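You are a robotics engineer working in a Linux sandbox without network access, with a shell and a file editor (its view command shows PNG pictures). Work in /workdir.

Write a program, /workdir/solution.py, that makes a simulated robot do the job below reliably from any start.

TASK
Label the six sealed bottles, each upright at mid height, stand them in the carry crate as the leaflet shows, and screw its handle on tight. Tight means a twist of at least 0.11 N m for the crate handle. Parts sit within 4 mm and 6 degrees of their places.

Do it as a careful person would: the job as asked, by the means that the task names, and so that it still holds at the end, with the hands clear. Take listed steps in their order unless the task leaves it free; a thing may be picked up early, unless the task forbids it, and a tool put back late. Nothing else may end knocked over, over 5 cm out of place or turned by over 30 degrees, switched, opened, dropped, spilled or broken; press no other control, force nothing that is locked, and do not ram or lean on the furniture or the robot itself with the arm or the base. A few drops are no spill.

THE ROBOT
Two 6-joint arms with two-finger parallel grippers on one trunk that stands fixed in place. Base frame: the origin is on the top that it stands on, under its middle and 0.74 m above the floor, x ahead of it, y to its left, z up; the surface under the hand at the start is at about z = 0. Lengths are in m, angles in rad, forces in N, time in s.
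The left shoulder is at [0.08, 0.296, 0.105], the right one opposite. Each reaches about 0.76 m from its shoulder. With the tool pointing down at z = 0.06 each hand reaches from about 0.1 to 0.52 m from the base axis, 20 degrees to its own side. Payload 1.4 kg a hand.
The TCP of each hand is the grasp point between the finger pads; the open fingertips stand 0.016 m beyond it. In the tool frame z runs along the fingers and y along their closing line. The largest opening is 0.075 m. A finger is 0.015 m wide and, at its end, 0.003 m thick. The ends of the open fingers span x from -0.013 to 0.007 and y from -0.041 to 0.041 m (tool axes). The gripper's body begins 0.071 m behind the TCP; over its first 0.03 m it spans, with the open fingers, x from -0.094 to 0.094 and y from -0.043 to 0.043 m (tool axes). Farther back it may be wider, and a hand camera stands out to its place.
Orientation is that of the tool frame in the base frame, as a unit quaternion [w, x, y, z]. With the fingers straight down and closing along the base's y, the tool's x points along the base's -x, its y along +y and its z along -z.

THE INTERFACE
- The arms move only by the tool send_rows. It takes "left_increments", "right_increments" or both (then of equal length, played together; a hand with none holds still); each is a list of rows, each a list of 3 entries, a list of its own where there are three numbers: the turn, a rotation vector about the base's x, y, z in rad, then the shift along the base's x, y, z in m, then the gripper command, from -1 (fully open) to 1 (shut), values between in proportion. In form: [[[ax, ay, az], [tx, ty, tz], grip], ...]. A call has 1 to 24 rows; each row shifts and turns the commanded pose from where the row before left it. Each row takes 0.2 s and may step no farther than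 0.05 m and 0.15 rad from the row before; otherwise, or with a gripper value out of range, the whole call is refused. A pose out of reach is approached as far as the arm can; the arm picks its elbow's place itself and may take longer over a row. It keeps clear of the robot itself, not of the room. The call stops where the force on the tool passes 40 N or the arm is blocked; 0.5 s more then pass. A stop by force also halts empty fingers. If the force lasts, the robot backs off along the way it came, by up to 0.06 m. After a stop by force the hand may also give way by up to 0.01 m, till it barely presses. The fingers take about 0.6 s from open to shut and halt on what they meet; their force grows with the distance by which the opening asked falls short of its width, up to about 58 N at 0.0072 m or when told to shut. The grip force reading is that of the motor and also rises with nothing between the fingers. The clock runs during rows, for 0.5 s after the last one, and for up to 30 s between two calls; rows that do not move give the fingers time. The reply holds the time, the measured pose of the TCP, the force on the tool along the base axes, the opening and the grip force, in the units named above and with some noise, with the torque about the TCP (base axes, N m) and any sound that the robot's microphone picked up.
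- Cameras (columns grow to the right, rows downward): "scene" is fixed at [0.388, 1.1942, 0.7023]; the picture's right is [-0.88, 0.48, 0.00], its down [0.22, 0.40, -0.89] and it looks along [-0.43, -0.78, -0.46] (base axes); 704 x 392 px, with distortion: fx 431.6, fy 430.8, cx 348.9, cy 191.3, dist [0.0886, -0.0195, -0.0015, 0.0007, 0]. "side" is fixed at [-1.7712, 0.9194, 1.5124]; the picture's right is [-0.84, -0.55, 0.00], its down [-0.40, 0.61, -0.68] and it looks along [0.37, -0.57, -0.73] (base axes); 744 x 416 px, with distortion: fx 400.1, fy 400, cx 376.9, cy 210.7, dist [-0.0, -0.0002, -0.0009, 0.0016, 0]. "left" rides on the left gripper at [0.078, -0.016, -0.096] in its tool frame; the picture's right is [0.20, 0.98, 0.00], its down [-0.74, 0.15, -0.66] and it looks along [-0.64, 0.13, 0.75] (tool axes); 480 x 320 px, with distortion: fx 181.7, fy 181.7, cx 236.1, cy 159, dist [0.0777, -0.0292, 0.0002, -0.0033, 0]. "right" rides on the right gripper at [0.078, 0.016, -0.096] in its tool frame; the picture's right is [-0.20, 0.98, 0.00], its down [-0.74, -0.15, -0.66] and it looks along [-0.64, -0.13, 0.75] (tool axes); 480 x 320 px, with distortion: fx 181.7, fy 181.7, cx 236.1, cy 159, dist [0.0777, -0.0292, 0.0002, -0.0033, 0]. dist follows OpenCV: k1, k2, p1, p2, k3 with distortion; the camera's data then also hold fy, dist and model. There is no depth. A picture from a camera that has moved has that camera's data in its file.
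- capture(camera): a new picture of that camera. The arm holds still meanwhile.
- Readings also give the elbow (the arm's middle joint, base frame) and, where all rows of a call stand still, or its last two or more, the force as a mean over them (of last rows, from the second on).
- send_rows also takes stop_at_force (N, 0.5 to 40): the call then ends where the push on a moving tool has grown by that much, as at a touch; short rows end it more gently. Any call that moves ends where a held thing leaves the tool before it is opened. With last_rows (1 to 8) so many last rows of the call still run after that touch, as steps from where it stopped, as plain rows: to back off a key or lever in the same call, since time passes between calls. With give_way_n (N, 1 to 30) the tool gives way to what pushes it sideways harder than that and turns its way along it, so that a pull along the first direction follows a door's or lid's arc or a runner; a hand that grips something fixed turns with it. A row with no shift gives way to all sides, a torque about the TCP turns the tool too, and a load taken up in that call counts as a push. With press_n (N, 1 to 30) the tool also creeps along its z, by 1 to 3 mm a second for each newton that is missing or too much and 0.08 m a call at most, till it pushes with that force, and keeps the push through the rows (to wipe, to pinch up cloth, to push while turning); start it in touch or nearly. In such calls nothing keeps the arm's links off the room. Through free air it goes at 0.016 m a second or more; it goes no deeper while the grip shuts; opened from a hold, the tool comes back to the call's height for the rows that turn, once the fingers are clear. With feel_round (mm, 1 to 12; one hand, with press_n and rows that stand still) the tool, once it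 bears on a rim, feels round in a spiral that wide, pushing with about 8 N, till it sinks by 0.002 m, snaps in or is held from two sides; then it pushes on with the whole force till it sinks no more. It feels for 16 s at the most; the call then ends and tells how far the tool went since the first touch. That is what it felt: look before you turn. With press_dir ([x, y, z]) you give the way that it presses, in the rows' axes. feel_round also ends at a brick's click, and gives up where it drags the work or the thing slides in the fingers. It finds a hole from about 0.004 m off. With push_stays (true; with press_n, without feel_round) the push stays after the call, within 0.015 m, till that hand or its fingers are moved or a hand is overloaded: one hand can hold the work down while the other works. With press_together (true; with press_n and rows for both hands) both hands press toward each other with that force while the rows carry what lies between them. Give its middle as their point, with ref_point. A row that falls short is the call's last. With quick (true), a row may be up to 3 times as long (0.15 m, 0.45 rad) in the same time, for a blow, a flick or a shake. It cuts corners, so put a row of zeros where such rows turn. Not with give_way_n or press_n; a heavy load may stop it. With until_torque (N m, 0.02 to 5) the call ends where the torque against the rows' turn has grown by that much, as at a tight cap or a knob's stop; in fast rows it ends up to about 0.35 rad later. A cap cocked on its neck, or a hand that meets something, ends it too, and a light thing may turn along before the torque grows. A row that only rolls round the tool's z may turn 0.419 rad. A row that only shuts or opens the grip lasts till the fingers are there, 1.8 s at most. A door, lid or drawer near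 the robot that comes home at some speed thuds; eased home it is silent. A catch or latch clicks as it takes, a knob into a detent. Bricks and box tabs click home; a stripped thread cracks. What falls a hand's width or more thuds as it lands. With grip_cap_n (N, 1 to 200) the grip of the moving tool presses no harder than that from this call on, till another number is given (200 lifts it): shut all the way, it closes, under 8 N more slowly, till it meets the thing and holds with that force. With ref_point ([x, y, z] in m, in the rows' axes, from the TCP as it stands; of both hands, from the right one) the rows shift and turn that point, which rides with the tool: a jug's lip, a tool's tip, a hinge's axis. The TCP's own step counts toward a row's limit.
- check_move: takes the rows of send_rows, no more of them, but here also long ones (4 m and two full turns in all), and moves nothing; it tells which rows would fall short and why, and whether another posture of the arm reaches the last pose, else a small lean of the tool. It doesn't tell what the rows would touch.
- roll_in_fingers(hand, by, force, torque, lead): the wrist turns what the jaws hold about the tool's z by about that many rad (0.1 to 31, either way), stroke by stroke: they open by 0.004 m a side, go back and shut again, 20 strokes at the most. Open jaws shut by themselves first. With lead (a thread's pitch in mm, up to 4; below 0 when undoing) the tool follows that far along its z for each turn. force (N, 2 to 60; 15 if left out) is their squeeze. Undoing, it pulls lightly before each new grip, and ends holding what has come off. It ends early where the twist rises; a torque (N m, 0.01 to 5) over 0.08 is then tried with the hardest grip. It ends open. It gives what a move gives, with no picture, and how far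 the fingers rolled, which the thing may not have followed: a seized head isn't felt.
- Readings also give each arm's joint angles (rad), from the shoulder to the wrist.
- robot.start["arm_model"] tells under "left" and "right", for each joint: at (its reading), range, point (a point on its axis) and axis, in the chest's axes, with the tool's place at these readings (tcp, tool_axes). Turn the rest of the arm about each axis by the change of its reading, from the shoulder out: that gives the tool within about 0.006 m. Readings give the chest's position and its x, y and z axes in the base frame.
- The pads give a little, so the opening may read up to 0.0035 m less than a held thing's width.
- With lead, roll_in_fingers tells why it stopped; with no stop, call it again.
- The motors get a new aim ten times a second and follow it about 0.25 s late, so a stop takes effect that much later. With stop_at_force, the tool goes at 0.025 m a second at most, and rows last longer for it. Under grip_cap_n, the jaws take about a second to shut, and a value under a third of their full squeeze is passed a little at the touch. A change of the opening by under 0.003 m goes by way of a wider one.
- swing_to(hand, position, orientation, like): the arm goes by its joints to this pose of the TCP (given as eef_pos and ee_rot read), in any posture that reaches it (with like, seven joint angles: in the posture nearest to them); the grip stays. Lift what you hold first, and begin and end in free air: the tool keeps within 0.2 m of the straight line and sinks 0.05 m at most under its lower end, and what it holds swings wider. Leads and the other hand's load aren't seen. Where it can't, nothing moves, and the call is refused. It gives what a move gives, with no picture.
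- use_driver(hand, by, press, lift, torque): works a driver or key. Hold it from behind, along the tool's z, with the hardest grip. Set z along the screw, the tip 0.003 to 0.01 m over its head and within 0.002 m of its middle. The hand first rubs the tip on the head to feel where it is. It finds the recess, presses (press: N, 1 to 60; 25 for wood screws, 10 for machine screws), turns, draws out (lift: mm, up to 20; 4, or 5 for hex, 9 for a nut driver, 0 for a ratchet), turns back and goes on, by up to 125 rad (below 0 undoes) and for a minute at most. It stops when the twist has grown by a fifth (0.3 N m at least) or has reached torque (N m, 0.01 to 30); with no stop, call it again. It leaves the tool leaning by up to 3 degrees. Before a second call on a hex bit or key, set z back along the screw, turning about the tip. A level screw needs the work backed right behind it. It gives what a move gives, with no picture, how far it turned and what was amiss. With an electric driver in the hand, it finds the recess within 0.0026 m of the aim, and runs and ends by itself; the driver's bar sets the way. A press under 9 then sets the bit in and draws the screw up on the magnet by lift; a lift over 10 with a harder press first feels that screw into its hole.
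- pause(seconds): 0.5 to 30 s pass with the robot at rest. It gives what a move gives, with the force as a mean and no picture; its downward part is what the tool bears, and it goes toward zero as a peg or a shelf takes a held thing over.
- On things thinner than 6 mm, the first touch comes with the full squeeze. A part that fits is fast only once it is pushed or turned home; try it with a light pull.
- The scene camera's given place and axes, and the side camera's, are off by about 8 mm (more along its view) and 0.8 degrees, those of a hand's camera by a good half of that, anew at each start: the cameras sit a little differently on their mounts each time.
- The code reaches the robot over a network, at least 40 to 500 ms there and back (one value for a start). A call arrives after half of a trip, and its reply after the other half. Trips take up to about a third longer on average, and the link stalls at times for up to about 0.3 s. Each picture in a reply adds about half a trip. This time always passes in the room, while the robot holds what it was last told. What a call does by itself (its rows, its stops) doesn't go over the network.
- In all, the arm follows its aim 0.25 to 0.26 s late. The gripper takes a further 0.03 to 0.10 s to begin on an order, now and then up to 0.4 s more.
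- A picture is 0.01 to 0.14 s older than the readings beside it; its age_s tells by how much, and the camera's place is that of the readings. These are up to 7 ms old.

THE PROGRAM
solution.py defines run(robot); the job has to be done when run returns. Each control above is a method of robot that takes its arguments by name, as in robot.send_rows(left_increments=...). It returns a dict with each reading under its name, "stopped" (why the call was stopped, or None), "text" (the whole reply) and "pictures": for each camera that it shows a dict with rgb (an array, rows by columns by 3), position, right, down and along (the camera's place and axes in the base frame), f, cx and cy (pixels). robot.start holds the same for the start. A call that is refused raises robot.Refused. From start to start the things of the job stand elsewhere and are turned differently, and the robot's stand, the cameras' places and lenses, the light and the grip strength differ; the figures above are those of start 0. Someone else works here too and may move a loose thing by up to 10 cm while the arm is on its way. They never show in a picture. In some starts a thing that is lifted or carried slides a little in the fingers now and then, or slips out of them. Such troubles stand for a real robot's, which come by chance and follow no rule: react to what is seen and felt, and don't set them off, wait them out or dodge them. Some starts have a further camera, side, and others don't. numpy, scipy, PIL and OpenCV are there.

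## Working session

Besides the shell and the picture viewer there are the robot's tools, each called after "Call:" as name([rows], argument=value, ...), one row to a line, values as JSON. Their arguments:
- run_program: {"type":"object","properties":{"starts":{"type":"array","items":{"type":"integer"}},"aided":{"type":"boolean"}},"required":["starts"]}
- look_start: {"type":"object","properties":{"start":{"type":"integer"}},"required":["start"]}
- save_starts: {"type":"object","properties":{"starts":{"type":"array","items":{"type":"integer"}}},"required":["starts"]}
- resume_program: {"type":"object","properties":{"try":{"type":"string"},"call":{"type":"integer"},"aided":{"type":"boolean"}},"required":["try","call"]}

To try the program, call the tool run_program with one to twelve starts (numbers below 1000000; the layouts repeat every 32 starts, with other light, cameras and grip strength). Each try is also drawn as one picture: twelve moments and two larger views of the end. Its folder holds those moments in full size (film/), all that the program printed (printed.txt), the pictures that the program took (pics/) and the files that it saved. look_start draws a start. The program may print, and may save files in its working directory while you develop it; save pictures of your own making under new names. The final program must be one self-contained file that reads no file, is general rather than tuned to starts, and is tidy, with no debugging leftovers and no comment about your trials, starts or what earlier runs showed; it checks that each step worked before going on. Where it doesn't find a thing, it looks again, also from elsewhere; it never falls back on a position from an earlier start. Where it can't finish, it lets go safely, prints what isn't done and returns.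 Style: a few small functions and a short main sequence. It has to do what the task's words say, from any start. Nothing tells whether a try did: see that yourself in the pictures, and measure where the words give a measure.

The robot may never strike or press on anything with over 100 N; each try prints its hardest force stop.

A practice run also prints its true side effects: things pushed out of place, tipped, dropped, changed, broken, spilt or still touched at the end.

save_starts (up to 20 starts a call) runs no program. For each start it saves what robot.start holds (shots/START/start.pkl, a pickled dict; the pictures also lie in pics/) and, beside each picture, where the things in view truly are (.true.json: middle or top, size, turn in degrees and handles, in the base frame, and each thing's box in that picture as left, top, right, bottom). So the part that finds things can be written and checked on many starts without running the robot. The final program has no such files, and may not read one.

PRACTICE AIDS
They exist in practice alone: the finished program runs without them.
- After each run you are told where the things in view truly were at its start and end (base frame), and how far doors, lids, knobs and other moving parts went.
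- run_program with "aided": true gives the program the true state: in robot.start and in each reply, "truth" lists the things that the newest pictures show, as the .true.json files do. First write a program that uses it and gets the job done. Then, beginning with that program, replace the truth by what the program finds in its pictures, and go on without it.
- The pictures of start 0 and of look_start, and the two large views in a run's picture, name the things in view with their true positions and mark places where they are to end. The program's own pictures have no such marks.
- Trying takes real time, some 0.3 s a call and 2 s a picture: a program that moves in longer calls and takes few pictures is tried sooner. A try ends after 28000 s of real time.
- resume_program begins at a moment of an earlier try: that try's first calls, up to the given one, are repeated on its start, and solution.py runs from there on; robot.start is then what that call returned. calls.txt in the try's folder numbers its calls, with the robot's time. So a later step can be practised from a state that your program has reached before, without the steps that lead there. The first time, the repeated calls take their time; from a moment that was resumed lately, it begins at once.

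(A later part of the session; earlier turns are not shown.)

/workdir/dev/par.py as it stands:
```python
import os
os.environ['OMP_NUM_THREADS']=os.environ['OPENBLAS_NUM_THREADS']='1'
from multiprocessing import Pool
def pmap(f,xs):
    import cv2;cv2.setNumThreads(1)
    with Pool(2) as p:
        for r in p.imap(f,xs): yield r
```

```bash
cd /workdir; cat src/i_fallen.py; sed -i "s/'inspect_label'/'inspect_hint'/; s/'turn_over',\?//" dev/dry.py; grep -n "inspect\|turn_over" dev/dry.py
```

```text
# ----------------------------------------------------------- fallen labels

RIM = label_edges()[:, :3]
# A fallen label lies on either face, flat or propped up, or it stands on an arched end.
ATTITUDES = [slant @ face for face in (np.eye(4), turn(1, np.pi))
             for slant in [np.eye(4)] + [turn(axis, s * 20 * DEG) for axis in (0, 1) for s in SIGNS]
             ] + [turn(0, s * np.pi / 2) for s in SIGNS]
LABEL_LENGTH, PINCH_ROOM, HOVER = 0.04, 0.011, 0.016
LOW_PITCHES, STEEP_PITCHES = np.array([5, 15, 25, -5]) * DEG, np.array([43, -38, 35, -32]) * DEG
FARTHEST_SWING = 82 * DEG


def floor_under(table, point):
    """The height of the table, or of a thing's base, under a point."""
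    return max(thing.shape.bulk[0].high[2] * (thing.distance(np.r_[point[:2], 0.003]) < 0)
               for thing in (table.rack, table.cradle, table.stand))


def resting(pose, floor):
    """A label's pose, moved up or down onto a floor."""
    return shift(z=floor - apply(pose, RIM)[:, 2].min()) @ pose


def fallen(spot, yaw, attitude):
    return resting(on_table(*spot[:2], yaw) @ attitude @ shift(*-LABEL.middle), spot[2])


def rim_contrast(view, mask, poses):
    """For each pose of a label, how much paler a picture is inside its rim than outside."""
    at = view.project(RIM @ np.swapaxes(poses[:, :3, :3], 1, 2) + poses[:, None, :3, 3])
    outward = 2.5 * unit(at - at.mean(1, keepdims=True))
    inner, outer = (sample(view.smooth, at + s * outward) for s in (-1, 1))
    inner, outer = (np.log(np.maximum(2 * rgb.min(2) - rgb.max(2), 0) + 30) for rgb in (inner, outer))
    return (sample(mask, at) * np.tanh((inner - outer) / 0.3)).mean(1)


def fit_fallen(view, start, others):
    """Move a label onto a picture's edges. Gives its pose and the share of its edges found."""
    return fit_edges([view], [(LABEL, np.eye(4))], lambda x: about(apply(start, LABEL.middle), twist(x)) @ start, np.zeros(6),
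                     [0.01, 0.01, 0.005, 0.15, 0.15, 0.2], (5, 4, 3, 2, 1.5, 1.5), others)


def best_shifted(view, mask, pose):
    """The best of the poses round one, with its contrast."""
    poses = np.tile(pose, (169, 1, 1))
    poses[:, :2, 3] += MM * lattice((-12, 12, 2), (-12, 12, 2))
    contrast = rim_contrast(view, mask, poses)
    return contrast.max(), poses[contrast.argmax()]


def read_label(view, near, emblem, others):
    """The pose of a fallen label near a spot, or None. If its emblem doesn't show, its glue faces the camera."""
    mask, steps = unhidden(view, others), MM * lattice((-40, 40, 4), (-40, 40, 4), (0, 0, 1))
    paper = sample(view.hues["white"] * mask, view.project(near + [0, 0, 0.008] + steps[:, None] + patch((-16, 16), (-16, 16))))
    spot = near + steps[np.argmax(paper.mean(1) - 4 * np.linalg.norm(steps, axis=1))]
    rated = sorted((best_shifted(view, mask, fallen(spot, yaw, attitude)) for attitude in ATTITUDES for yaw in HALF_TURN[::2]),
                   key=lambda pair: -pair[0])

    def best_fit(side):
        starts = (pose for _, pose in rated if side * pose[:3, 2] @ (view.eye - pose[:3, 3]) > 0)
        fits = (fit_fallen(view, pose, others) for pose in islice(starts, 6))
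        return max(((hits + rim_contrast(view, mask, pose[None])[0], pose) for pose, hits in fits), key=lambda pair: pair[0])

    (_, front), (merit, back) = map(best_fit, SIGNS)
    turned = np.array([front @ on_table(x * MM, y * MM, yaw * DEG) for x, y, yaw in lattice((-3, 3, 0.6), (-3, 3, 0.6), (0, 270, 90))])
    likeness = emblems(view, turned) @ emblem
    return turned[likeness.argmax()] if likeness.max() > 0.48 else back if merit > 1.15 else None


def viewing_plans(arm, table, spot, side):
    """Poses to one side from which the hand's camera sees most of a spot."""
    points, plans = spot + np.vstack([ring(radius, 0.008, 12)[:, :3] for radius in (0.01, 0.022)]), []
    for height, aside in product((0.065, 0.09, 0.12), side * np.arange(0, 110, 15) * DEG):
        pose = arm.eased(tool_pose(spot + [0, 0, height], bearing(spot) + aside, 10 * DEG))
        hidden = np.any([t.hides(points, (pose @ MOUNT)[:3, 3]) for t in table.things()], 0).mean()
        if hidden < 0.45 and room_for(arm, [([pose], OPEN, None)], table.things(*table.loose())) > 0.004:
            plans.append(Plan(pose=pose, hidden=hidden, legs=[([pose], OPEN, None)]))
    return [plan for plan in plans if plan.hidden < min(p.hidden for p in plans) + 0.1]


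def inspect_hint(arm, table, bench):
    """Look closely at the first place where a lost label may be."""
    spot = np.r_[table.hints[0][:2], floor_under(table, table.hints[0])]
    sides = sorted(filter(None, (viewing_plans(arm, table, spot, side) for side in SIGNS)), key=lambda plans: plans[0].hidden)
    for plans in sides:
        plan = plan_with_room(arm, table, plans, [b for b in table.bottles if table.cradled(b)], bench)
        if plan is None:
            return
        pose = read_label(go_to(arm, table, plan.pose, OPEN), spot, table.emblem, table.things())
        if pose is not None:
            rim = apply(pose, RIM)
            table.strays.append(Thing(LABEL, resting(pose, floor_under(table, (rim.mean(0) + rim[rim[:, 2].argmin()]) / 2))))
            break
    table.hints = [hint for hint in table.hints[1:] if all(label.distance(hint) > 0.005 for label in table.strays)]


def pad_cover(points):
    """How far points in tool axes lie inside the outline of a finger's pad."""
    x, _, z = points.T
    return np.min([0.007 - x, 0.0155 - z, 0.777 * (x + 0.0068) - 0.629 * (z - 0.0158)], 0)


def pinch_plan(arm, label, things, quarters, pitch, forward=0.0):
    """Pinch a label by its arched ends or, after an odd number of quarter turns, by its straight edges.

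    The fingertips go down till they touch what lies below, and come back a little.
    """
    closing, width = (label.pose @ turn(2, quarters * np.pi / 2))[:3, 1], (LABEL_LENGTH, LABEL_GAP)[quarters % 2]
    facing_it = shift(*label.middle) @ turn(2, heading(closing) - np.pi / 2) @ shift(forward)
    level = facing_it @ turn(0, np.arcsin(np.clip(closing[2], -0.5, 0.5))) @ turn(1, np.pi - pitch) @ shift(z=-0.012)
    balls, rises = hand_balls(width + PINCH_ROOM), np.arange(0.025, -0.025, -0.0005)
    points = apply(level, balls[:, :3]) + rises[:, None, None] * [0, 0, 1]
    room = np.min([points[..., 2]] + [t.distance(points) - 0.0015 for t in things if t.distance(label.middle) < 0.12], 0)
    touch = shift(z=rises[np.argmax((room - balls[:, 3]).min(1) < 0)]) @ level
    rim = apply(inv(touch) @ label.pose, RIM)
    cover = min(pad_cover(rim[s * rim[:, 1] > (s * rim[:, 1]).max() - 0.001]).max() for s in SIGNS)
    over, hover = np.clip(cover - 0.003, 0.0003, 0.0025), shift(z=HOVER) @ touch
    ready, feasible = arm.eased(shift(z=0.055) @ touch), abs(closing[2]) < 0.5 and arm.reaches(shift(z=-0.012) @ touch)
    return Plan(label=label, width=width, cover=cover if feasible else -1, over=over, ready=ready, hover=hover,
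                load=as_load(label, shift(z=over) @ touch), legs=[([ready, hover], width + PINCH_ROOM, None)])


def pinch_label(arm, table, plan):
    label, others = plan.label, table.things(plan.label)
    view = go_to(arm, table, plan.ready, plan.width + PINCH_ROOM)
    pose, hits = fit_fallen(view, best_shifted(view, unhidden(view, others), label.pose)[1], others)
    if hits < 0.35:
        raise Setback("a fallen label is not where it was")
    move = level_part(pose @ inv(label.pose), label.middle)
    hover = move @ plan.hover
    arm.settle(hover)
    depth = arm.sink(hover, HOVER + 0.012)
    arm.settle(hover)
    arm.creep(shift(z=plan.over - depth) @ hover)
    table.strays.remove(label)
    arm.take(plan.load, plan.width, 5, [hover, arm.eased(move @ plan.ready)], 0.005)


def righting_pitch(load):
    """The tool's pitch at which a held label, if let go, falls on its glue side."""
    level = np.arctan2(-load.pose[0, 2], -load.pose[2, 2])
    return np.sign(level) * max(min(abs(level), 35 * DEG), abs(level) - 60 * DEG)


def onward_pick(arm, label, bottle, things):
    """A pinch with which a label can go onto a lying bottle or, if its glue is not down, be righted. None if there is none."""
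    if label.upright:
        picks = (pinch_plan(arm, label, things, 2, pitch) for pitch in LOW_PITCHES)
        picks = (pick for pick in picks if room_for(arm, drop_plan(bottle, pick.load).legs, []) > 0)
    else:
        picks = (pinch_plan(arm, label, things, quarters, pitch) for pitch in STEEP_PITCHES for quarters in range(4))
        picks = (pick for pick in picks if abs(righting_pitch(pick.load)) < FARTHEST_SWING)
    return choose(arm, (pick for pick in picks if pick.cover > 0.003), things, 0.002)


def any_pick(arm, label, things, covers):
    """A pinch to get a label out of where it lies, with the first of some covers that can be had; or None."""
    picks = [pinch_plan(arm, label, things, *way) for way in product(range(4), LOW_PITCHES, (0, 0.01, -0.01))]
    found = (choose(arm, (pick for pick in picks if pick.cover > cover), things, 0.001) for cover in covers)
    return next(filter(None, found), None)


def release_plans(arm, table, pick, bottle):
    """Ways to let go of a label just over a free spot, righted if that can be, and turned for the next pinch."""
    pitch, fixed = righting_pitch(pick.load), table.things(pick.label, *table.loose()) + [bottle]
    righted = abs(pitch) < FARTHEST_SWING
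    pitch = pitch if righted else np.arctan2(pick.load.pose[0, 2], pick.load.pose[2, 2])
    balls = np.vstack([hand_balls(pick.width), np.c_[apply(pick.load.pose, RIM), 0 * RIM[:, 0]]])
    height = 0.007 - (apply(tool_pose([0, 0, 0], 0, pitch), balls[:, :3])[:, 2] - balls[:, 3]).min()
    spots = sorted(free_spots(arm, table, [pick.label, *table.loose()])[::3],
                   key=lambda spot: -min(0.17, *(b.distance(spot + [0, 0, 0.03]) for b in table.bottles)))
    for spot, aside in product(spots, 1.28 * ASIDE):
        place = tool_pose(spot + [0, 0, height], bearing(spot) + aside, pitch)
        hover = arm.eased(shift(z=0.04) @ place)
        legs, landing = [([hover, place], pick.width + PINCH_ROOM, None)], place @ pick.load.pose
        if room_for(arm, legs, fixed) > 0.006:
            goal = fallen(landing[:3, 3] * [1, 1, 0], heading(landing[:3, 1]) - np.pi / 2, turn(1, 0 if righted else np.pi))
            onward = onward_pick(arm, Thing(LABEL, goal), bottle, fixed)
            if onward:
                yield Plan(place=place, hover=hover, spot=goal[:3, 3], legs=legs + onward.legs)


def shift_label(arm, table, pick, plan):
    pinch_label(arm, table, pick)
    arm.travel(plan.hover, table.things())
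    arm.settle(plan.place, 0.003)
    arm.open(pick.width + 2 * PINCH_ROOM)
    arm.glide(plan.hover, step=0.012)
    table.hints.insert(0, plan.spot)


def stray_step(arm, table, bottle, bench):
    """Do the next piece of getting a fallen label onto the bottle in the cradle. Tells whether there was one."""
    if table.lost and table.hints:
        inspect_hint(arm, table, bench)
        return True
    lying, standing = bottle or lying_in(table.cradle), [b for b in table.loose() if b is not bottle]
    for label in table.strays:
        fixed = table.things(label, *standing)
        pick = onward_pick(arm, label, lying, fixed + [lying] if label.upright else fixed)
        ready = pick and label.upright
        pick = pick or any_pick(arm, label, fixed, (0.003, 0.0015) if bottle else (0.003, 0.0015, -0.001))
        if pick is None or ready and not bottle:
            continue
        if move_bottle(arm, table, in_way(arm, pick.legs, standing, 0.006), bench + pick.legs):
            return True
        plans = [drop_plan(bottle, pick.load)] if ready else islice(release_plans(arm, table, pick, lying), 40)
        plan = plan_with_room(arm, table, plans, [label, bottle, table.cradle], bench + pick.legs)
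        if plan and ready:
            pinch_label(arm, table, pick)
            set_label(arm, table, bottle, plan)
        elif plan:
            shift_label(arm, table, pick, plan)
        return True
    return False
55:        for nm,c in(('pick_up','p'),('raise_up','r'),('lay_in_cradle','L'),('set_label','S'),('inspect_hint','i'),('shift_label','s'),('o'),('stand_down','d'),('put_in_crate','C'),('carry_level','K'),('mount_handle','H'),('tighten','t'),('pivot_handle','g')):
```

```bash
cd /workdir; cat src/e_motion.py
```

```text
# ---------------------------------------------------------------- planning

ARM_BALLS = [np.array([[0, 0, z, 42] for z in (60, 120, 180, 250)]) * MM,
             np.array([[0, 0, 0, 45]] + [[-60, 0, z, 34] for z in (20, 70, 120, 170, 220)]) * MM,
             np.array([[0, 0, 0, 40], [-55, 0, 74, 40], [0, 0, 74, 37]]) * MM]
PALM_BALLS = np.array([[-44, 0, -100, 33], [-44, 0, -135, 33], [86, -17, -104, 18]]
                      + [[x, y, -78, 17] for x in (-80, -55, -30, -5) for y in (-32, 0, 32)]
                      + [[x, -12, -115, 11] for x in (0, 20, 40, 60)]) * MM
FINGER_BALLS = np.array([[4, 2, 14, 2], [-6, 2, 12, 2], [3, 3, 4, 3], [-11, 3, 2, 3], [2, 4, -9, 4], [-19, 4, -9, 4],
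                         [0, 7, -24, 7], [-30, 6, -24, 6], [-2, 10, -40, 10], [-25, 10, -40, 10], [-48, 8, -42, 8],
                         [-4, 13, -56, 13], [-35, 13, -58, 13], [-75, 12, -60, 12]]) * MM
LOAD_BALLS = {BOTTLE: np.vstack([[[0, 0, z, 26] for z in (26, 45, 65, 85, 103)], np.c_[ring(19, 6, 8)[:, :3], [7] * 8]]) * MM,
              HANDLE: np.array([[0, 0, z, 8] for z in range(6, 140, 16)] + [[22, 0, 147, 10], [-22, 0, 147, 10]]) * MM,
              LABEL: np.array([[0, -16, -4, 6], [0, 16, -4, 6]]) * MM,
              CRADLE: np.array([[-66, y, 9, 6] for y in (-27, 0, 27)]) * MM}
TRUNK = Thing(Shape([cylinder(54, (0, 45)), cylinder(40, (45, 110)), Solid((-160, 24), (-28, 28), (110, 900))]), np.eye(4))
PEDESTAL = Thing(Shape([cylinder(55, (0, 150)), slab(38, 102, (0, 6))]), shift(*BASE))
# The robot keeps its own hand out of this larger room round the pedestal.
GUARDED = Thing(Shape([cylinder(68, (0, 113)), slab(42, 106, (0, 51))]), shift(*BASE))
HAND = len(PALM_BALLS) + 2 * len(FINGER_BALLS)
SKYLINE = 0.18
HIGHWAY = ik(tool_pose(polar(0, 0.28, 0.34), 0, 42 * DEG))
SPARE = 0.06
AMPLE = 0.014


def hand_balls(gap, load=None):
    """Balls (x, y, z, radius in tool axes) that cover the hand and what it holds."""
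    balls = [PALM_BALLS] + [(FINGER_BALLS + [0, gap / 2, 0, 0]) * [1, s, 1, 1] for s in SIGNS]
    if load is not None:
        balls.append(np.c_[apply(load.pose, LOAD_BALLS[load.shape][:, :3]), LOAD_BALLS[load.shape][:, 3]])
    return np.vstack(balls)


def clearances(arm, postures, balls, things):
    """Per posture, the room round arm and hand, and the hand's height over the table."""
    sets = ARM_BALLS + [balls]
    centres = [s[:, :3] @ np.swapaxes(T[:, :3, :3], 1, 2) + T[:, None, :3, 3]
               for s, T in zip(sets, arm.frames(postures))]
    points, radii = np.concatenate(centres, 1), np.vstack(sets)[:, 3]
    hand, low, high = centres[-1], points.min((0, 1)) - 0.16, points.max((0, 1)) + 0.16
    room = [(t.distance(points) - radii).min(1) for t in [TRUNK] + things
            if t is TRUNK or ((low < t.place) & (t.place < high))[:2].all()]
    room.append((PEDESTAL.distance(hand) - balls[:, 3]).min(1))
    room.append((GUARDED.distance(hand[:, :HAND]) - balls[:HAND, 3]).min(1))
    room.append((np.linalg.norm(hand[:, :, None] - centres[0][:, None], axis=3) - balls[:, 3:] - 0.036).min((1, 2)))
    return np.min(room, 0), (hand[..., 2] - balls[:, 3]).min(1)


def between(a, b, step=0.04):
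    return np.linspace(a, b, int(abs(b - a).max() / step) + 2)


def straight(A, B, step=0.01):
    """Poses along a straight move from A to B, without A."""
    move, swing = step_between(A, B)
    n = int(max(np.linalg.norm(move) / step, np.linalg.norm(swing) / (10 * step))) + 1
    return [about(A[:3, 3], twist(t * np.r_[move, swing])) @ A for t in np.arange(1, n + 1) / n]


def leant(T, angle, point=None):
    """A pose swung about a point, so that whatever hangs down moves away from the arm's base."""
    point = T[:3, 3] if point is None else point
    return about(point, turn(2, bearing(point)) @ turn(1, -angle) @ turn(2, -bearing(point))) @ T


def room_for(arm, legs, things):
    """The least room round legs of (poses, opening, load); below zero if one is out of reach."""
    if not all(arm.reaches(*poses) for poses, _, _ in legs):
        return -1.0
    return min(clearances(arm, [arm.joints(T) for T in poses], hand_balls(gap, load), things)[0].min()
               for poses, gap, load in legs)


def swept(arm, legs):
    """The balls (x, y, z, radius) that cover arm and hand along legs."""
    return np.vstack([np.zeros((0, 4))] + [
        np.c_[apply(T, balls[:, :3]), balls[:, 3]] for poses, gap, load in legs
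        for balls, link in zip(ARM_BALLS + [hand_balls(gap, load)], arm.frames([arm.joints(P) for P in poses])) for T in link])


def in_way(arm, legs, things, room=AMPLE):
    """Those of some things that leave less than some room round legs, the worst first."""
    balls = swept(arm, legs)
    left = {thing: (thing.distance(balls[:, :3]) - balls[:, 3]).min() for thing in things}
    return sorted((thing for thing in things if left[thing] < room), key=left.get)


def choose(arm, plans, things, least=0.004):
    """The first plan with ample room, else the roomiest that has the least room, else None."""
    best = None
    for plan in plans:
        plan.room = min(room_for(arm, plan.legs, things), AMPLE)
        if plan.room > least:
            best, least = plan, plan.room
            if least == AMPLE:
                break
    return best


def way_up(arm, start, is_free):
    """Postures from start to the height at which the arm can swing round; a random tree finds the gaps."""
    rng, paths = np.random.default_rng(0), [[start]]
    for attempt in range(500):
        path = paths[-1]
        top = HIGHWAY - arm.offsets + [min(path[-1][0], 70 * DEG), 0, 0, 0, 0, 0]
        if is_free(path[-1], top):
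            return path + [top]
        paths.sort(key=lambda path: arm.tool(path[-1])[2, 3])
        for _ in range(4):
            path = paths[int(len(paths) * rng.random() ** 0.5)] if attempt > 20 else [start]
            T = shift(*rng.normal(0, 0.025, 2), rng.uniform(0, 0.05)) @ arm.tool(path[-1])
            T = about(T[:3, 3], turn(2, rng.normal(0, 0.15))) @ T
            vias = (arm.joints(leant(T, angle)) for angle in np.arange(rng.uniform(-0.1, 0.15), 0.4, 0.04))
            via = next((q for q in vias if joint_room(q) > SPARE), None)
            if via is not None and is_free(path[-1], via):
                paths.append(path + [via])
                break
    return None


def route(arm, goal, things):
    """Joint waypoints to a goal that keep clear, and high over the table where they can."""
    start, load = arm.aim, arm.load
    ends, balls = np.array([start, goal]), hand_balls(arm.gap, load)
    hangs = load is not None and load.shape is BOTTLE and load.pose[2, 2] < -0.4
    end_room = np.min(clearances(arm, ends, balls, things), 0)
    far = np.linalg.norm(step_between(*fk(ends))[0]) > (0.25 if load is not None and load.shape is LABEL else 0.12)

    def is_free(a, b, floor=0.0):
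        postures = between(a, b)
        room, height = clearances(arm, postures, balls, things)
        wanted = np.minimum(margin, (end_room - 0.002 + 0.04 * abs(postures[:, None] - ends).max(2)).min(1))
        upright = not hangs or (arm.tool(postures) @ load.pose)[:, 2, 2].min() > 0.68
        return upright and (np.minimum(room, height) >= wanted).all() and height.min() > floor

    for margin in (0.022, 0.013, 0.006):
        if is_free(start, goal, SKYLINE * far):
            return [goal]
        out, back = way_up(arm, start, is_free), way_up(arm, goal, is_free)
        if out and back:
            path, short = out + back[::-1], [0]
            while short[-1] < len(path) - 1:
                here = short[-1]
                short.append(next(k for k in range(len(path) - 1, here, -1) if k == here + 1 or is_free(
                    path[here], path[k], SKYLINE * (here < len(out) <= k))))
            return [path[k] for k in short[1:]]
    raise Setback("no free way")


# --------------------------------------------------------------------- arm

OPEN = 0.075
SHIVER = np.array([12, 28, -30, 22, 18, 16]) * 0.001


class Arm:
    """One arm. Postures are joint readings; poses are true ones once offsets and base hold its errors."""

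    def __init__(self, robot, hand):
        self.robot, self.hand, self.side = robot, hand, SIDE[hand]
        self.offsets, self.base, self.mount, self.gain, self.load = np.zeros(6), np.eye(4), MOUNT, 1.0, None
        self.read(robot.start)
        self.aim, self.jaws = self.q, 1 - 2 * min(self.gap, OPEN) / OPEN

    def read(self, reply):
        w, x, y, z = reply[self.hand + "_ee_rot"]
        T = shift(*reply[self.hand + "_eef_pos"]) @ twist(np.r_[0, 0, 0, Rotation.from_quat([x, y, z, w]).as_rotvec()])
        self.q, self.gap = ik(T, self.side), reply[self.hand + "_finger_gap"]
        self.grip_force = reply[self.hand + "_gripper_force"]

    def frames(self, postures):
        return [self.base @ T for T in link_frames(postures + self.offsets, self.side)]

    def tool(self, postures):
        return self.frames(postures)[-1]

    @property
    def pose(self):
        return self.tool(self.q)

    @property
    def target(self):
        return self.tool(self.aim)

    def joints(self, T):
        return ik(inv(self.base) @ T, self.side) - self.offsets

    def reaches(self, *poses):
        return all(joint_room(self.joints(T)) > SPARE for T in poses)

    def eased(self, T, point=None, most=30 * DEG):
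        """The pose, leant outward as little as the joints demand."""
        leaning = (leant(T, angle, point) for angle in np.arange(0, most + 1e-6, 2 * DEG))
        return next((P for P in leaning if joint_room(self.joints(P)) > 1.3 * SPARE), leant(T, most, point))

    def play(self, postures, **options):
        """Send one row per posture. Gives the reason if the robot stopped short."""
        postures = np.array(postures)
        if joint_room(postures).min() < min(0.005, joint_room(self.aim)):
            raise Setback("out of reach")
        for k in range(0, len(postures), 24):
            part = np.vstack([self.aim, postures[k:k + 24]])
            poses = fk(part, self.side)
            rows = [[swing.tolist(), move.tolist(), self.jaws] for move, swing in map(step_between, poses, poses[1:])]
            try:
                reply = self.robot.send_rows(**{self.hand + "_increments": rows}, **options)
            except self.robot.Refused as refusal:
                raise Setback(f"a move was refused: {refusal}")
            self.read(reply)
            self.aim = part[-1]
            if reply["stopped"] or "out of reach" in reply["text"]:
                self.aim = self.q
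                return reply["stopped"] or "out of reach"
        return None

    def spaced(self, waypoints, step=0.04):
        """Postures along joint waypoints, close enough together for one row each."""
        postures, a = [], self.aim
        for b in waypoints:
            poses = fk(np.linspace(a, b, 9), self.side)
            size = max(max(np.linalg.norm(move) / step, np.linalg.norm(swing) / min(0.135, 8 * step))
                       for move, swing in map(step_between, poses, poses[1:]))
            postures += list(np.linspace(a, b, int(8 * size) + 2)[1:])
            a = b
        return postures

    def follow(self, waypoints, step=0.04):
        stopped = self.play(self.spaced(waypoints, step))
        if stopped:
            raise Setback(stopped)

    def glide(self, *poses, step=0.02):
        """Move in straight lines through poses."""
        legs = zip((self.target,) + poses, poses)
        self.follow([self.joints(T) for A, B in legs for T in straight(A, B, step)], 1.3 * step)

    def creep(self, T):
        """Glide to a pose close by, then take up the lag that friction leaves."""
        self.glide(T, step=0.005)
        self.play([self.aim + np.clip(self.aim - self.q, -0.02, 0.02)] * 2)

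    def travel(self, T, things):
        if joint_room(self.joints(T)) < 0.01:
            raise Setback("out of reach")
        self.follow(route(self, self.joints(T), things))

    def settle(self, T, within=0.0012, tries=3):
        """Come to rest exactly at a nearby pose; a dying shiver undoes the joints' friction.

        The lag that is left is taken up for the next try, unless that has not helped: then the hand rests on something.
        """
        q, missed, lag = self.joints(T), np.inf, 0
        for _ in range(tries):
            lead = [self.joints(P) for P in straight(self.target, T, 0.015)]
            stopped = self.play(lead + [q + SHIVER * (1 - k / 10) * (-1) ** k for k in range(11)])
            miss = np.linalg.norm(step_between(self.pose, T)[0])
            if stopped or miss > 0.025:
                raise Setback(stopped or "something is in the way")
            if miss > max(0.004, 0.7 * missed):
                self.aim = self.aim + lag
                return
            missed, lag, self.aim = miss, lag + self.aim - self.q, self.q
            if miss < within and abs(self.q - q).max() < 0.01:
                return

    def sink(self, hover, depth):
        """Lower the tool gently from a pose. Tells how far it really got."""
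        self.play([self.joints(shift(z=-t * depth) @ hover) + 0.15 * SHIVER * (-1) ** k
                   for k, t in enumerate(np.minimum(np.arange(1, 11) / 7, 1))] + [self.joints(shift(z=-depth) @ hover)])
        return hover[2, 3] - self.pose[2, 3]

    def open(self, gap):
        self.jaws, self.load = 1 - 2 * min(gap / OPEN, 1), None
        self.play([self.aim] * 2)

    def squeeze(self, force):
        self.jaws = 1.0
        self.play([self.aim], grip_cap_n=force)

    def take(self, load, width, force, way, step=0.008):
        """Shut the fingers, check that they hold something of that width, and lift it along a way."""
        load.way, load.gap, load.first = [self.target, *way], self.gap, load.pose
        self.squeeze(force)
        self.play([self.aim] * 3)
        if abs(self.gap - width) > 0.004:
            raise Setback("the grip missed")
        self.load, load.width = load, self.gap
        self.glide(*way, step=step)

    def look(self):
        view = View(self.robot.capture(camera=self.hand)["pictures"][self.hand], self.gap, self.gain)
        view.place(self.tool(view.q), self.mount)
        return view

    def rise(self, height):
        """Lift the hand straight up, leaning it outward as the arm's joints demand."""
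        T = self.target
        frame = shift(*T[:3, 3]) @ turn(2, heading(T[:2, 3] - BASE * [1, self.side]))
        self.follow([self.joints(shift(z=t * (height - T[2, 3])) @ frame @ turn(1, -t * 32 * DEG) @ inv(frame) @ T)
                     for t in np.arange(1, 7) / 6])
```

```bash
cd /workdir; sed -i "s/('shift_label','s'),('o'),/('shift_label','s'),/" dev/dry.py; for s in 64012; do grep -v "share\|views 19\|fit label views\|settle\|offsets\|LABELS" runs/047_start$s/log.txt | cut -c1-220 | awk '/^\[2[0-9][0-9] |^\[[3-6][0-9][0-9] /{p=1} p' | head -120; done
```

```text
[207 t420] stand_down r 0.22 az -32
   209 load [ 2.4 -0.3 -0.5] [ 0.1  1.  -0. ] err [ 3.  -6.3] z 96.0 tilt 3 yaw 115.1/38.0
   215 fit bottle views 1 move [1.4 2.9 0.8] rot [ 0. -0.  0.] hits 0.44 err [ 4.1 -6.5] z 79.0 tilt 0 yaw 115.4/38.0
   215 label 71.1 true height 74.5 spin err -4.1 radial 21.0
[215 t436] pick_up
   217 fit bottle views 1 move [ 0.1 -0.7 -0.6] rot [ 0.2 -0.1 -0. ] hits 0.67 err [ 1.3 -1.2] z 79.0 tilt 0 yaw 0.0/-112.0
   222 gap 31.5 > 31.6
[222 t453] lay_in_cradle r 0.20 az 17
   223 STOP stopped in row 7 (left hand): the held thing left the tool; the commanded pose is now the measured one 
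   223 PRINT setback: stopped in row 7 (left hand): the held thing left the tool; the commanded pose is now the measured one
[223 t455] let_go
[226 t459] survey
   265 label 75.5 true height 74.5 spin err -2.2 radial 21.0
   slots 5 hints [] False
[265 t502] pick_up
   267 fit bottle views 1 move [ 0.6 -0.  -0.8] rot [ 0.2 -0.1 -0. ] hits 0.65 err [ 1.  -1.5] z 79.0 tilt 0 yaw 0.0/-117.0
   273 gap 31.8 > 31.8
[273 t539] lay_in_cradle r 0.21 az 18
   275 load [ 0.1  0.3 -2. ] [ 0.  -0.7 -0. ] err [ 0.8 -3. ] z 126.0 tilt 26 yaw -107.4/139.0
   275 fit cradle views 1 move [-1.5  0.7  0.3] rot [-0.1 -0.   0.1] hits 0.46 err [-1.3 -1.8] z 18.0 tilt 0 yaw -89.7/-90.0
[282 t563] take_label
   291 gap 37.2 > 37.2
FORCED wall
   294 PRINT setback: forced drop wall
[294 t582] let_go
[297 t587] survey
   336 label 75.6 true height 74.5 spin err -3.6 radial 21.0
   336 label None true height 223.1 spin err 89.2 radial 70.9
   slots 5 hints [] False
[336 t629] take_label
   346 gap 36.7 > 36.7
FORCED cap
   349 PRINT setback: forced drop cap
[349 t674] let_go
[352 t679] survey
   391 label 76.7 true height 74.5 spin err -2.3 radial 21.0
   391 label None true height 161.7 spin err 46.2 radial 54.9
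   slots 4 hints [[296, 99]] False
[391 t722] inspect_hint
   393 read [296. 100.   0.] (array([293.8,  99.6,   5.4]), 159, -200) [([0.293, 0.101, 0.005], 159, -21.0), ([0.325, 0.04, 0.042], 0, 167.0)]
[393 t746] take_label
   402 gap 37.0 > 37.0
[402 t764] set_label r 0.23 az -31
   404 load [-1.4  0.1 -1. ] [-0.  -0.2  0. ] err [ 1.8 -3.5] z 112.0 tilt 0 yaw -179.7/180.0
   404 fit bottle views 1 move [-2.8  1.   0.6] rot [-0.  -0.   0.7] hits 0.57 err [-1.1 -2. ] z 43.0 tilt 90 yaw -89.0/180.0
[410 t776] press_label r 0.23 az -32
   412 fit bottle views 1 move [-0.5  0.8 -1.8] rot [-0.1 -0.  -1.4] hits 0.51 err [-1.6 -1.2] z 43.0 tilt 90 yaw -90.4/180.0
   418 fit bottle views 1 move [-0.1  0.7 -1.4] rot [-0.   0.  -0.2] hits 0.42 err [-1.6 -0.5] z 43.0 tilt 90 yaw -90.7/180.0
   418 label 77.4 true height 74.5 spin err 5.9 radial 21.1
   pressed [([0.251, 0.188, 0.064], 4, 179.0)]
[418 t792] raise_up
   420 fit bottle views 1 move [-0.5  0.4 -0.8] rot [-0.1 -0.   1.4] hits 0.45 err [-2.1 -0.1] z 43.0 tilt 90 yaw 12.9/180.0
   424 gap 32.1 > 32.0
   426 load [ 1.1  0.5 -0.9] [ 0.  -2.4  0. ] err [ 2.9 -4. ] z 126.0 tilt 9 yaw 91.7/135.0
[426 t809] stand_down r 0.22 az -31
   429 load [ 2.9 -0.6 -0.7] [ 0.3  1.  -0. ] err [-1.6 -3.5] z 96.0 tilt 1 yaw 112.2/157.0
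   435 fit bottle views 1 move [ 3.5 -0.   0. ] rot [0.  0.1 0. ] hits 0.43 err [-1.7 -1.5] z 79.0 tilt 0 yaw 112.3/157.0
   435 label None true height 74.5 spin err 2.0 radial 21.9
[435 t829] shift_label
[435 t829] pinch_label
   441 sink 0.028 0.0075
   446 PRINT setback: the grip missed
[446 t859] let_go
[449 t864] survey
   489 label 71.7 true height 74.5 spin err -1.2 radial 21.9
   489 label 75.2 true height 74.5 spin err -2.7 radial 21.0
   slots 3 hints [[296, 103]] False
[489 t909] inspect_hint
   491 read [296. 104.   0.] (array([296.3, 101.4,   6.3]), 160, -202) [([0.294, 0.102, 0.005], 161, -22.0)]
[491 t937] shift_label
[491 t937] pinch_label
   497 sink 0.028 0.0080
   502 PRINT setback: the grip missed
```

```bash
cd /workdir/dev; cat rd.py ld.py tr.py | head -60; python rd.py 47 64012 436 447; python tr.py 47 64012 293 101 30 436 450; sed -n 1,12p ../runs/047_start64012/calls.txt | cut -c1-200; cat ../src/a_base.py | sed -n 1,161p
```

```text
from dv import *
import sys
d=rundir(int(sys.argv[1]),None if sys.argv[2]=='-' else sys.argv[2]);L=pickle.load(open(d+'/rec.pkl','rb'));base=pickle.load(open(d+'/states.pkl','rb'))[2]
for k in range(int(sys.argv[3]),int(sys.argv[4])+1):
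    n,kw,r=L[k-base]
    if n=='capture': print(k,n);continue
    print(k,n[:4],len(kw.get('left_increments',[])),{a:b for a,b in kw.items() if 'incre' not in a},'t%.1f'%r['clock'],np.round(1000*np.array(r['left_eef_pos']),1),'F',r['left_ft_force'],'M',r['left_moment'],'gap %.1f'%(1000*r['left_finger_gap']),r['left_gripper_force'],r['stopped'] or '',[l for l in r['text'].split('\n') if 'sound' in l or 'hear' in l])
"""ld.py run start call... : check_load replays; green = fit"""
from show import *
import copy
run,s=int(sys.argv[1]),sys.argv[2];C,F,st=fits(run,s);ims=[]
for call in map(int,sys.argv[3:]):
    im=C[call]['pic']['rgb'];ims.append(txt(cv2.resize(im,(768,512))[::-1,::-1].copy(),call))
sheet(ims,2,'/workdir/tmp/a.png')
"""tr.py run start x y radius a b [a b ...]: live truth near a place"""
import pickle,numpy as np,sys
from dv import *
L=pickle.load(open(rundir(int(sys.argv[1]),sys.argv[2])+'/rec.pkl','rb'));x,y,R=map(float,sys.argv[3:6]);A=list(map(int,sys.argv[6:]))
for a,b in zip(A[::2],A[1::2]):
  for k in range(a,b+1):
    r=L[k][2]; T=r.get('truth') or []
    if 'left_eef_pos' not in r: print(k,'capture');continue
    near=[t for t in T if np.hypot(t['centre'][0]-x,t['centre'][1]-y)<R]
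    print(k,len(L[k][1].get('left_increments',[])),np.round(1000*np.array(r['left_eef_pos'])).astype(int),r['left_ft_force'],round(1000*r['left_finger_gap'],1),*[f"{t['name'][-6:]}{[round(1000*c) for c in t['centre']]} {t['yaw']:.0f}/{t.get('tilt')}" for t in near])
436 send 24 {} t836.5 [324.4 122.5 212.2] F [-2.0, 0.8, -3.0] M [-0.02, -0.12, -0.03] gap 48.0 0.1  []
437 send 8 {} t838.8 [306.1 109.3  83.7] F [-1.8, -0.2, -0.9] M [-0.05, -0.08, -0.06] gap 48.0 0.1  []
438 capture
439 send 14 {} t842.6 [300.1 112.7  39.6] F [-0.4, 0.3, -1.2] M [-0.02, -0.04, -0.01] gap 48.0 0.0  []
440 send 12 {} t845.7 [299.3 111.3  38.9] F [1.3, -0.3, 0.6] M [-0.03, -0.02, 0.02] gap 48.0 0.0  []
441 send 11 {} t848.6 [301.6 110.1  31.4] F [0.4, -0.6, 11.4] M [0.46, -0.74, 0.06] gap 47.5 0.0  []
442 send 13 {} t851.9 [300.1 110.9  38.8] F [-0.5, 0.3, 0.1] M [0.02, 0.0, -0.03] gap 47.8 0.0  []
443 send 2 {} t853.0 [300.8 110.2  37.1] F [1.3, -0.6, 0.9] M [0.0, 0.03, 0.0] gap 47.8 0.1  []
444 send 2 {} t854.1 [299.4 111.6  32.6] F [-0.3, 0.3, 1.4] M [0.04, 0.03, 0.05] gap 47.8 0.0  []
445 send 1 {'grip_cap_n': 5} t857.8 [298.7 111.5  30.3] F [0.4, 0.7, 1.5] M [0.0, 0.04, -0.02] gap 0.1 25.4  []
446 send 3 {} t859.1 [298.6 111.5  30.3] F [1.3, -1.0, 0.5] M [0.04, 0.01, 0.0] gap 0.1 24.8  []
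447 send 4 {} t860.6 [298.6 111.6  30.2] F [0.9, -0.1, 0.3] M [0.03, 0.06, 0.0] gap 0.1 24.9  []
436 24 [324 122 212] [-2.0, 0.8, -3.0] 48.0
437 8 [306 109  84] [-1.8, -0.2, -0.9] 48.0
438 capture
439 14 [300 113  40] [-0.4, 0.3, -1.2] 48.0
440 12 [299 111  39] [1.3, -0.3, 0.6] 48.0
441 11 [302 110  31] [0.4, -0.6, 11.4] 47.5
442 13 [300 111  39] [-0.5, 0.3, 0.1] 47.8
443 2 [301 110  37] [1.3, -0.6, 0.9] 47.8
444 2 [299 112  33] [-0.3, 0.3, 1.4] 47.8
445 1 [299 112  30] [0.4, 0.7, 1.5] 0.1
446 3 [299 112  30] [1.3, -1.0, 0.5] 0.1
447 4 [299 112  30] [0.9, -0.1, 0.3] 0.1
448 2 [298 112  30] [-0.3, 0.1, -0.4] 12.2
449 6 [298 112  66] [-0.6, 0.7, -2.3] 12.2
450 24 [191 148 284] [1.6, 0.1, -0.1] 12.2
1 1.9 s send_rows
2 3.8 s send_rows
3 5.7 s send_rows
4 10.1 s send_rows
5 11.2 s send_rows
6 11.4 s capture
7 13.2 s send_rows
8 13.4 s capture
9 15.0 s send_rows
10 15.2 s capture
11 16.9 s send_rows
12 17.2 s capture
"""Label six bottles, stand them in the carry crate and screw its handle on.

The left arm does the job and looks with its own camera. Poses are 4 x 4
matrices in the base frame; lengths are in m and angles in rad.
"""
from itertools import combinations, islice, product
from types import SimpleNamespace as Plan

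import cv2
import numpy as np
from scipy.spatial.transform import Rotation

DEG = np.pi / 180
MM = 0.001


class Setback(Exception):
    """A step did not work; the table has to be looked at again."""


# ---------------------------------------------------------------- geometry

def turn(axis, angle):
    """Rotation about x, y or z (0, 1, 2) as a pose; angle may be an array."""
    j, k = (axis + 1) % 3, (axis + 2) % 3
    T = np.zeros(np.shape(angle) + (4, 4))
    T[..., axis, axis] = T[..., 3, 3] = 1
    T[..., j, j] = T[..., k, k] = np.cos(angle)
    T[..., k, j], T[..., j, k] = np.sin(angle), -np.sin(angle)
    return T


def shift(x=0.0, y=0.0, z=0.0):
    T = np.eye(4)
    T[:3, 3] = x, y, z
    return T


def twist(v):
    """Pose from a shift and a rotation vector."""
    T = shift(*v[:3])
    T[:3, :3] = cv2.Rodrigues(np.array(v[3:6], float))[0]
    return T


def inv(T):
    return np.linalg.inv(T)


def apply(T, points):
    return np.asarray(points) @ T[:3, :3].T + T[:3, 3]


def unit(v):
    return v / (np.linalg.norm(v, axis=-1, keepdims=True) + 1e-12)


def wrap(angle):
    return (angle + np.pi) % (2 * np.pi) - np.pi


def heading(v):
    return np.arctan2(v[1], v[0])


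def on_table(x, y, yaw=0.0):
    return shift(x, y) @ turn(2, yaw)


def about(point, T):
    """The move T with point as its origin."""
    return shift(*point) @ T @ shift(*-point)


def step_between(A, B):
    """Shift and rotation vector, along the base's axes, that take A to B."""
    return B[:3, 3] - A[:3, 3], Rotation.from_matrix(B[:3, :3] @ A[:3, :3].T).as_rotvec()


def least_squares(residuals, x, prior, sigma, scale, rounds=6):
    """One linearised, outlier-proof step of a fit that is tied to a prior."""
    r = residuals(x)
    J = np.array([(residuals(x + 1e-5 * e) - r) / 1e-5 for e in np.eye(len(x))]).T
    d, tie = np.zeros(len(x)), 1 / np.asarray(sigma) ** 2
    for _ in range(rounds):
        weighted = J.T / (1 + ((r + J @ d) / scale) ** 2)
        d = -np.linalg.solve(weighted @ J + np.diag(tie), weighted @ r + (x - prior) * tie)
    return x + d, r + J @ d


# -------------------------------------------------------------- kinematics

SIDE = {"left": 1, "right": -1}
BASE = np.array([0.06, 0.3])
Q_LOW = np.array([-2.583, -1.536, 0.35, -1.536, 0.035, -2.059])
Q_HIGH = np.array([3.019, 2.059, 3.054, 1.536, 3.107, 2.059])
UPPER, FORE, CRANK, WRIST = 0.264, 0.245, 0.06, 0.074
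TCP = shift(0.044, 0, 0.1663)


def link_frames(q, side=1):
    """Frames of upper arm, forearm, wrist and tool; q may hold many postures."""
    q = np.moveaxis(np.asarray(q, float), -1, 0)
    upper = shift(BASE[0], BASE[1] * side, 0.105) @ turn(2, -side * q[0]) @ shift(0.02) @ turn(1, q[1])
    fore = upper @ shift(z=UPPER) @ turn(1, q[2])
    wrist = fore @ shift(-CRANK, 0, FORE) @ turn(1, q[3])
    hand = wrist @ shift(z=WRIST) @ turn(0, -side * q[4]) @ turn(1, q[5]) @ turn(0, side * np.pi / 2)
    return upper, fore, wrist, hand @ TCP


def fk(q, side=1):
    return link_frames(q, side)[-1]


def ik(T, side=1):
    """Joint angles for a tool pose; NaN where the arm is too short."""
    centre = T[:3, 3] - T[:3, :3] @ TCP[:3, 3] - [BASE[0], BASE[1] * side, 0.105]
    M = turn(2, -heading(centre)) @ T @ turn(0, -side * np.pi / 2)
    lean = np.arctan2(-side * M[0, 1], -side * M[2, 1])
    x = np.hypot(*centre[:2]) - 0.02 - WRIST * np.sin(lean)
    z = centre[2] - WRIST * np.cos(lean)
    fore = np.hypot(CRANK, FORE)
    c = (x * x + z * z - UPPER ** 2 - fore ** 2) / (2 * UPPER * fore)
    bend = np.arccos(c) if abs(c) <= 1 else np.nan
    q2 = np.arctan2(x, z) - np.arctan2(fore * np.sin(bend), UPPER + fore * c)
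    q3 = bend + np.arctan2(CRANK, FORE)
    return np.array([-side * heading(centre), q2, q3, wrap(lean - q2 - q3),
                     np.arccos(np.clip(M[1, 1], -1, 1)), np.arctan2(-side * M[1, 0], side * M[1, 2])])


def joint_room(q):
    """Angle left to the nearest joint limit, below zero when out of reach. A stretched elbow needs far more of it."""
    return np.nan_to_num(np.minimum((q - Q_LOW) * [1, 1, 0.16, 1, 1, 1], Q_HIGH - q), nan=-1.0).min(-1)


def tool_pose(point, yaw, pitch=0.0, roll=0.0):
    """Fingers down, facing along yaw, then swung forward by pitch and rolled."""
    return shift(*point) @ turn(2, yaw) @ turn(1, np.pi - pitch) @ turn(2, roll)


def base_error(offsets):
    """Errors of the joint readings turn the tool, but hardly shift it where the readings were zeroed."""
    zeroed = ik(tool_pose([0.38, 0.3, 0.2], 0, 10 * DEG))
    return shift(*(fk(zeroed) - fk(zeroed + offsets))[:3, 3] + [-0.002, 0, 0.003])


def facing(T):
    """The yaw of a tool pose."""
    return heading(T[:3, 1]) - np.pi / 2


def bearing(point):
    return heading(point[:2] - BASE)


def reach(point):
    return np.linalg.norm(point[:2] - BASE)


def polar(angle, radius, z):
    return np.array([*(BASE + radius * np.array([np.cos(angle), np.sin(angle)])), z])
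```

```bash
cd /workdir/dev; python ld.py 47 64012 393 438 2>&1 | tail -3; grep -n "pinch_label" -B12 -A6 ../runs/047_start64018/log.txt | grep -v "share\|views 19\|fit label views\|settle\|offsets" | cut -c1-230 | head -150
```

```text
55-   114 label None true height 180.7 spin err 49.2 radial 58.1
56-   slots 5 hints [[288, 176]] False
57-   LABELS [([295, 178, 5], 167, -67.0)]
58-[114 t199] inspect_hint
59-   116 read [288. 176.   0.] (array([291.7, 178.8,   4.5]), 165, -248) [([0.295, 0.178, 0.005], 167, -67.0), ([0.274, 0.126, 0.042], 0, 156.0)]
60-[116 t223] shift_label
61:[116 t223] pinch_label
63-   121 sink 0.028 0.0121
65-   127 gap 39.9 > 39.9
66-   pinched cover 1.6 over 0.3 room 10.7
68-[134 t275] inspect_hint
69-   136 read [  7.2 522.5   0. ] (array([  7.4, 521.3,  11.6]), 179, -231) [([0.007, 0.52, 0.004], 180, 131.0)]
70-[136 t277] shift_label
71:[136 t277] pinch_label
73-   141 sink 0.028 0.0064
75-   147 gap 36.5 > 36.5
76-   pinched cover 6.0 over 2.5 room 14.0
77-   150 STOP stopped in row 5 (left hand): the arm was blocked (forearm on something outside); the commanded pose is now the measured one 
--
134-   260 label None true height 233.1 spin err 87.6 radial 23.6
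135-   slots 4 hints [[219, 87]] False
136-   LABELS [([16, 444, 4], 180, 132.0), ([218, 95, 16], 180, -24.0)]
137-[260 t518] inspect_hint
138-   262 read [220.  88.  12.] (array([219. ,  94.1,  17.6]), 162, -208) [([0.218, 0.095, 0.016], 180, -24.0), ([0.169, 0.052, 0.042], 0, 156.0), ([0.274, 0.126, 0.042], 0, 156.0), ([0.252, 0.076, 0.042], 0, 156.0), ([0.23, 0.02
139-[262 t543] shift_label
140:[262 t543] pinch_label
142-   266 sink 0.028 0.0127
144-   272 gap 39.5 > 39.5
145-   pinched cover 4.6 over 1.6 room 7.9
147-[278 t591] inspect_hint
148-   280 read [  7.6 610.7   0. ] (array([  7.1, 612.7,  11.7]), 178, -260) [([0.009, 0.611, 0.004], 180, 100.0)]
149-[280 t592] shift_label
150:[280 t592] pinch_label
151-   282 PRINT setback: a fallen label is not where it was
152-[282 t599] let_go
153-[285 t604] survey
--
172-   326 label None true height 233.3 spin err 87.4 radial 22.4
173-   slots 3 hints [[288, 60], [11, 612]] False
174-   LABELS [([16, 444, 4], 180, 132.0), ([9, 611, 4], 180, 100.0), ([290, 57, 5], 163, -24.0)]
175-[326 t662] inspect_hint
176-   328 read [288.  60.   0.] (array([287.7,  57.2,   7.6]), 161, -203) [([0.274, 0.126, 0.042], 0, 156.0), ([0.29, 0.057, 0.005], 163, -24.0), ([0.23, 0.025, 0.042], 0, 156.0)]
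177-[328 t686] inspect_hint
178-   331 read [ 12. 612.   0.] (array([  9.2, 613.7,  12.1]), 178, -261) [([0.009, 0.611, 0.004], 180, 100.0)]
179-[331 t696] shift_label
180:[331 t696] pinch_label
182-   336 sink 0.028 0.0098
184-   341 PRINT setback: the grip missed
```

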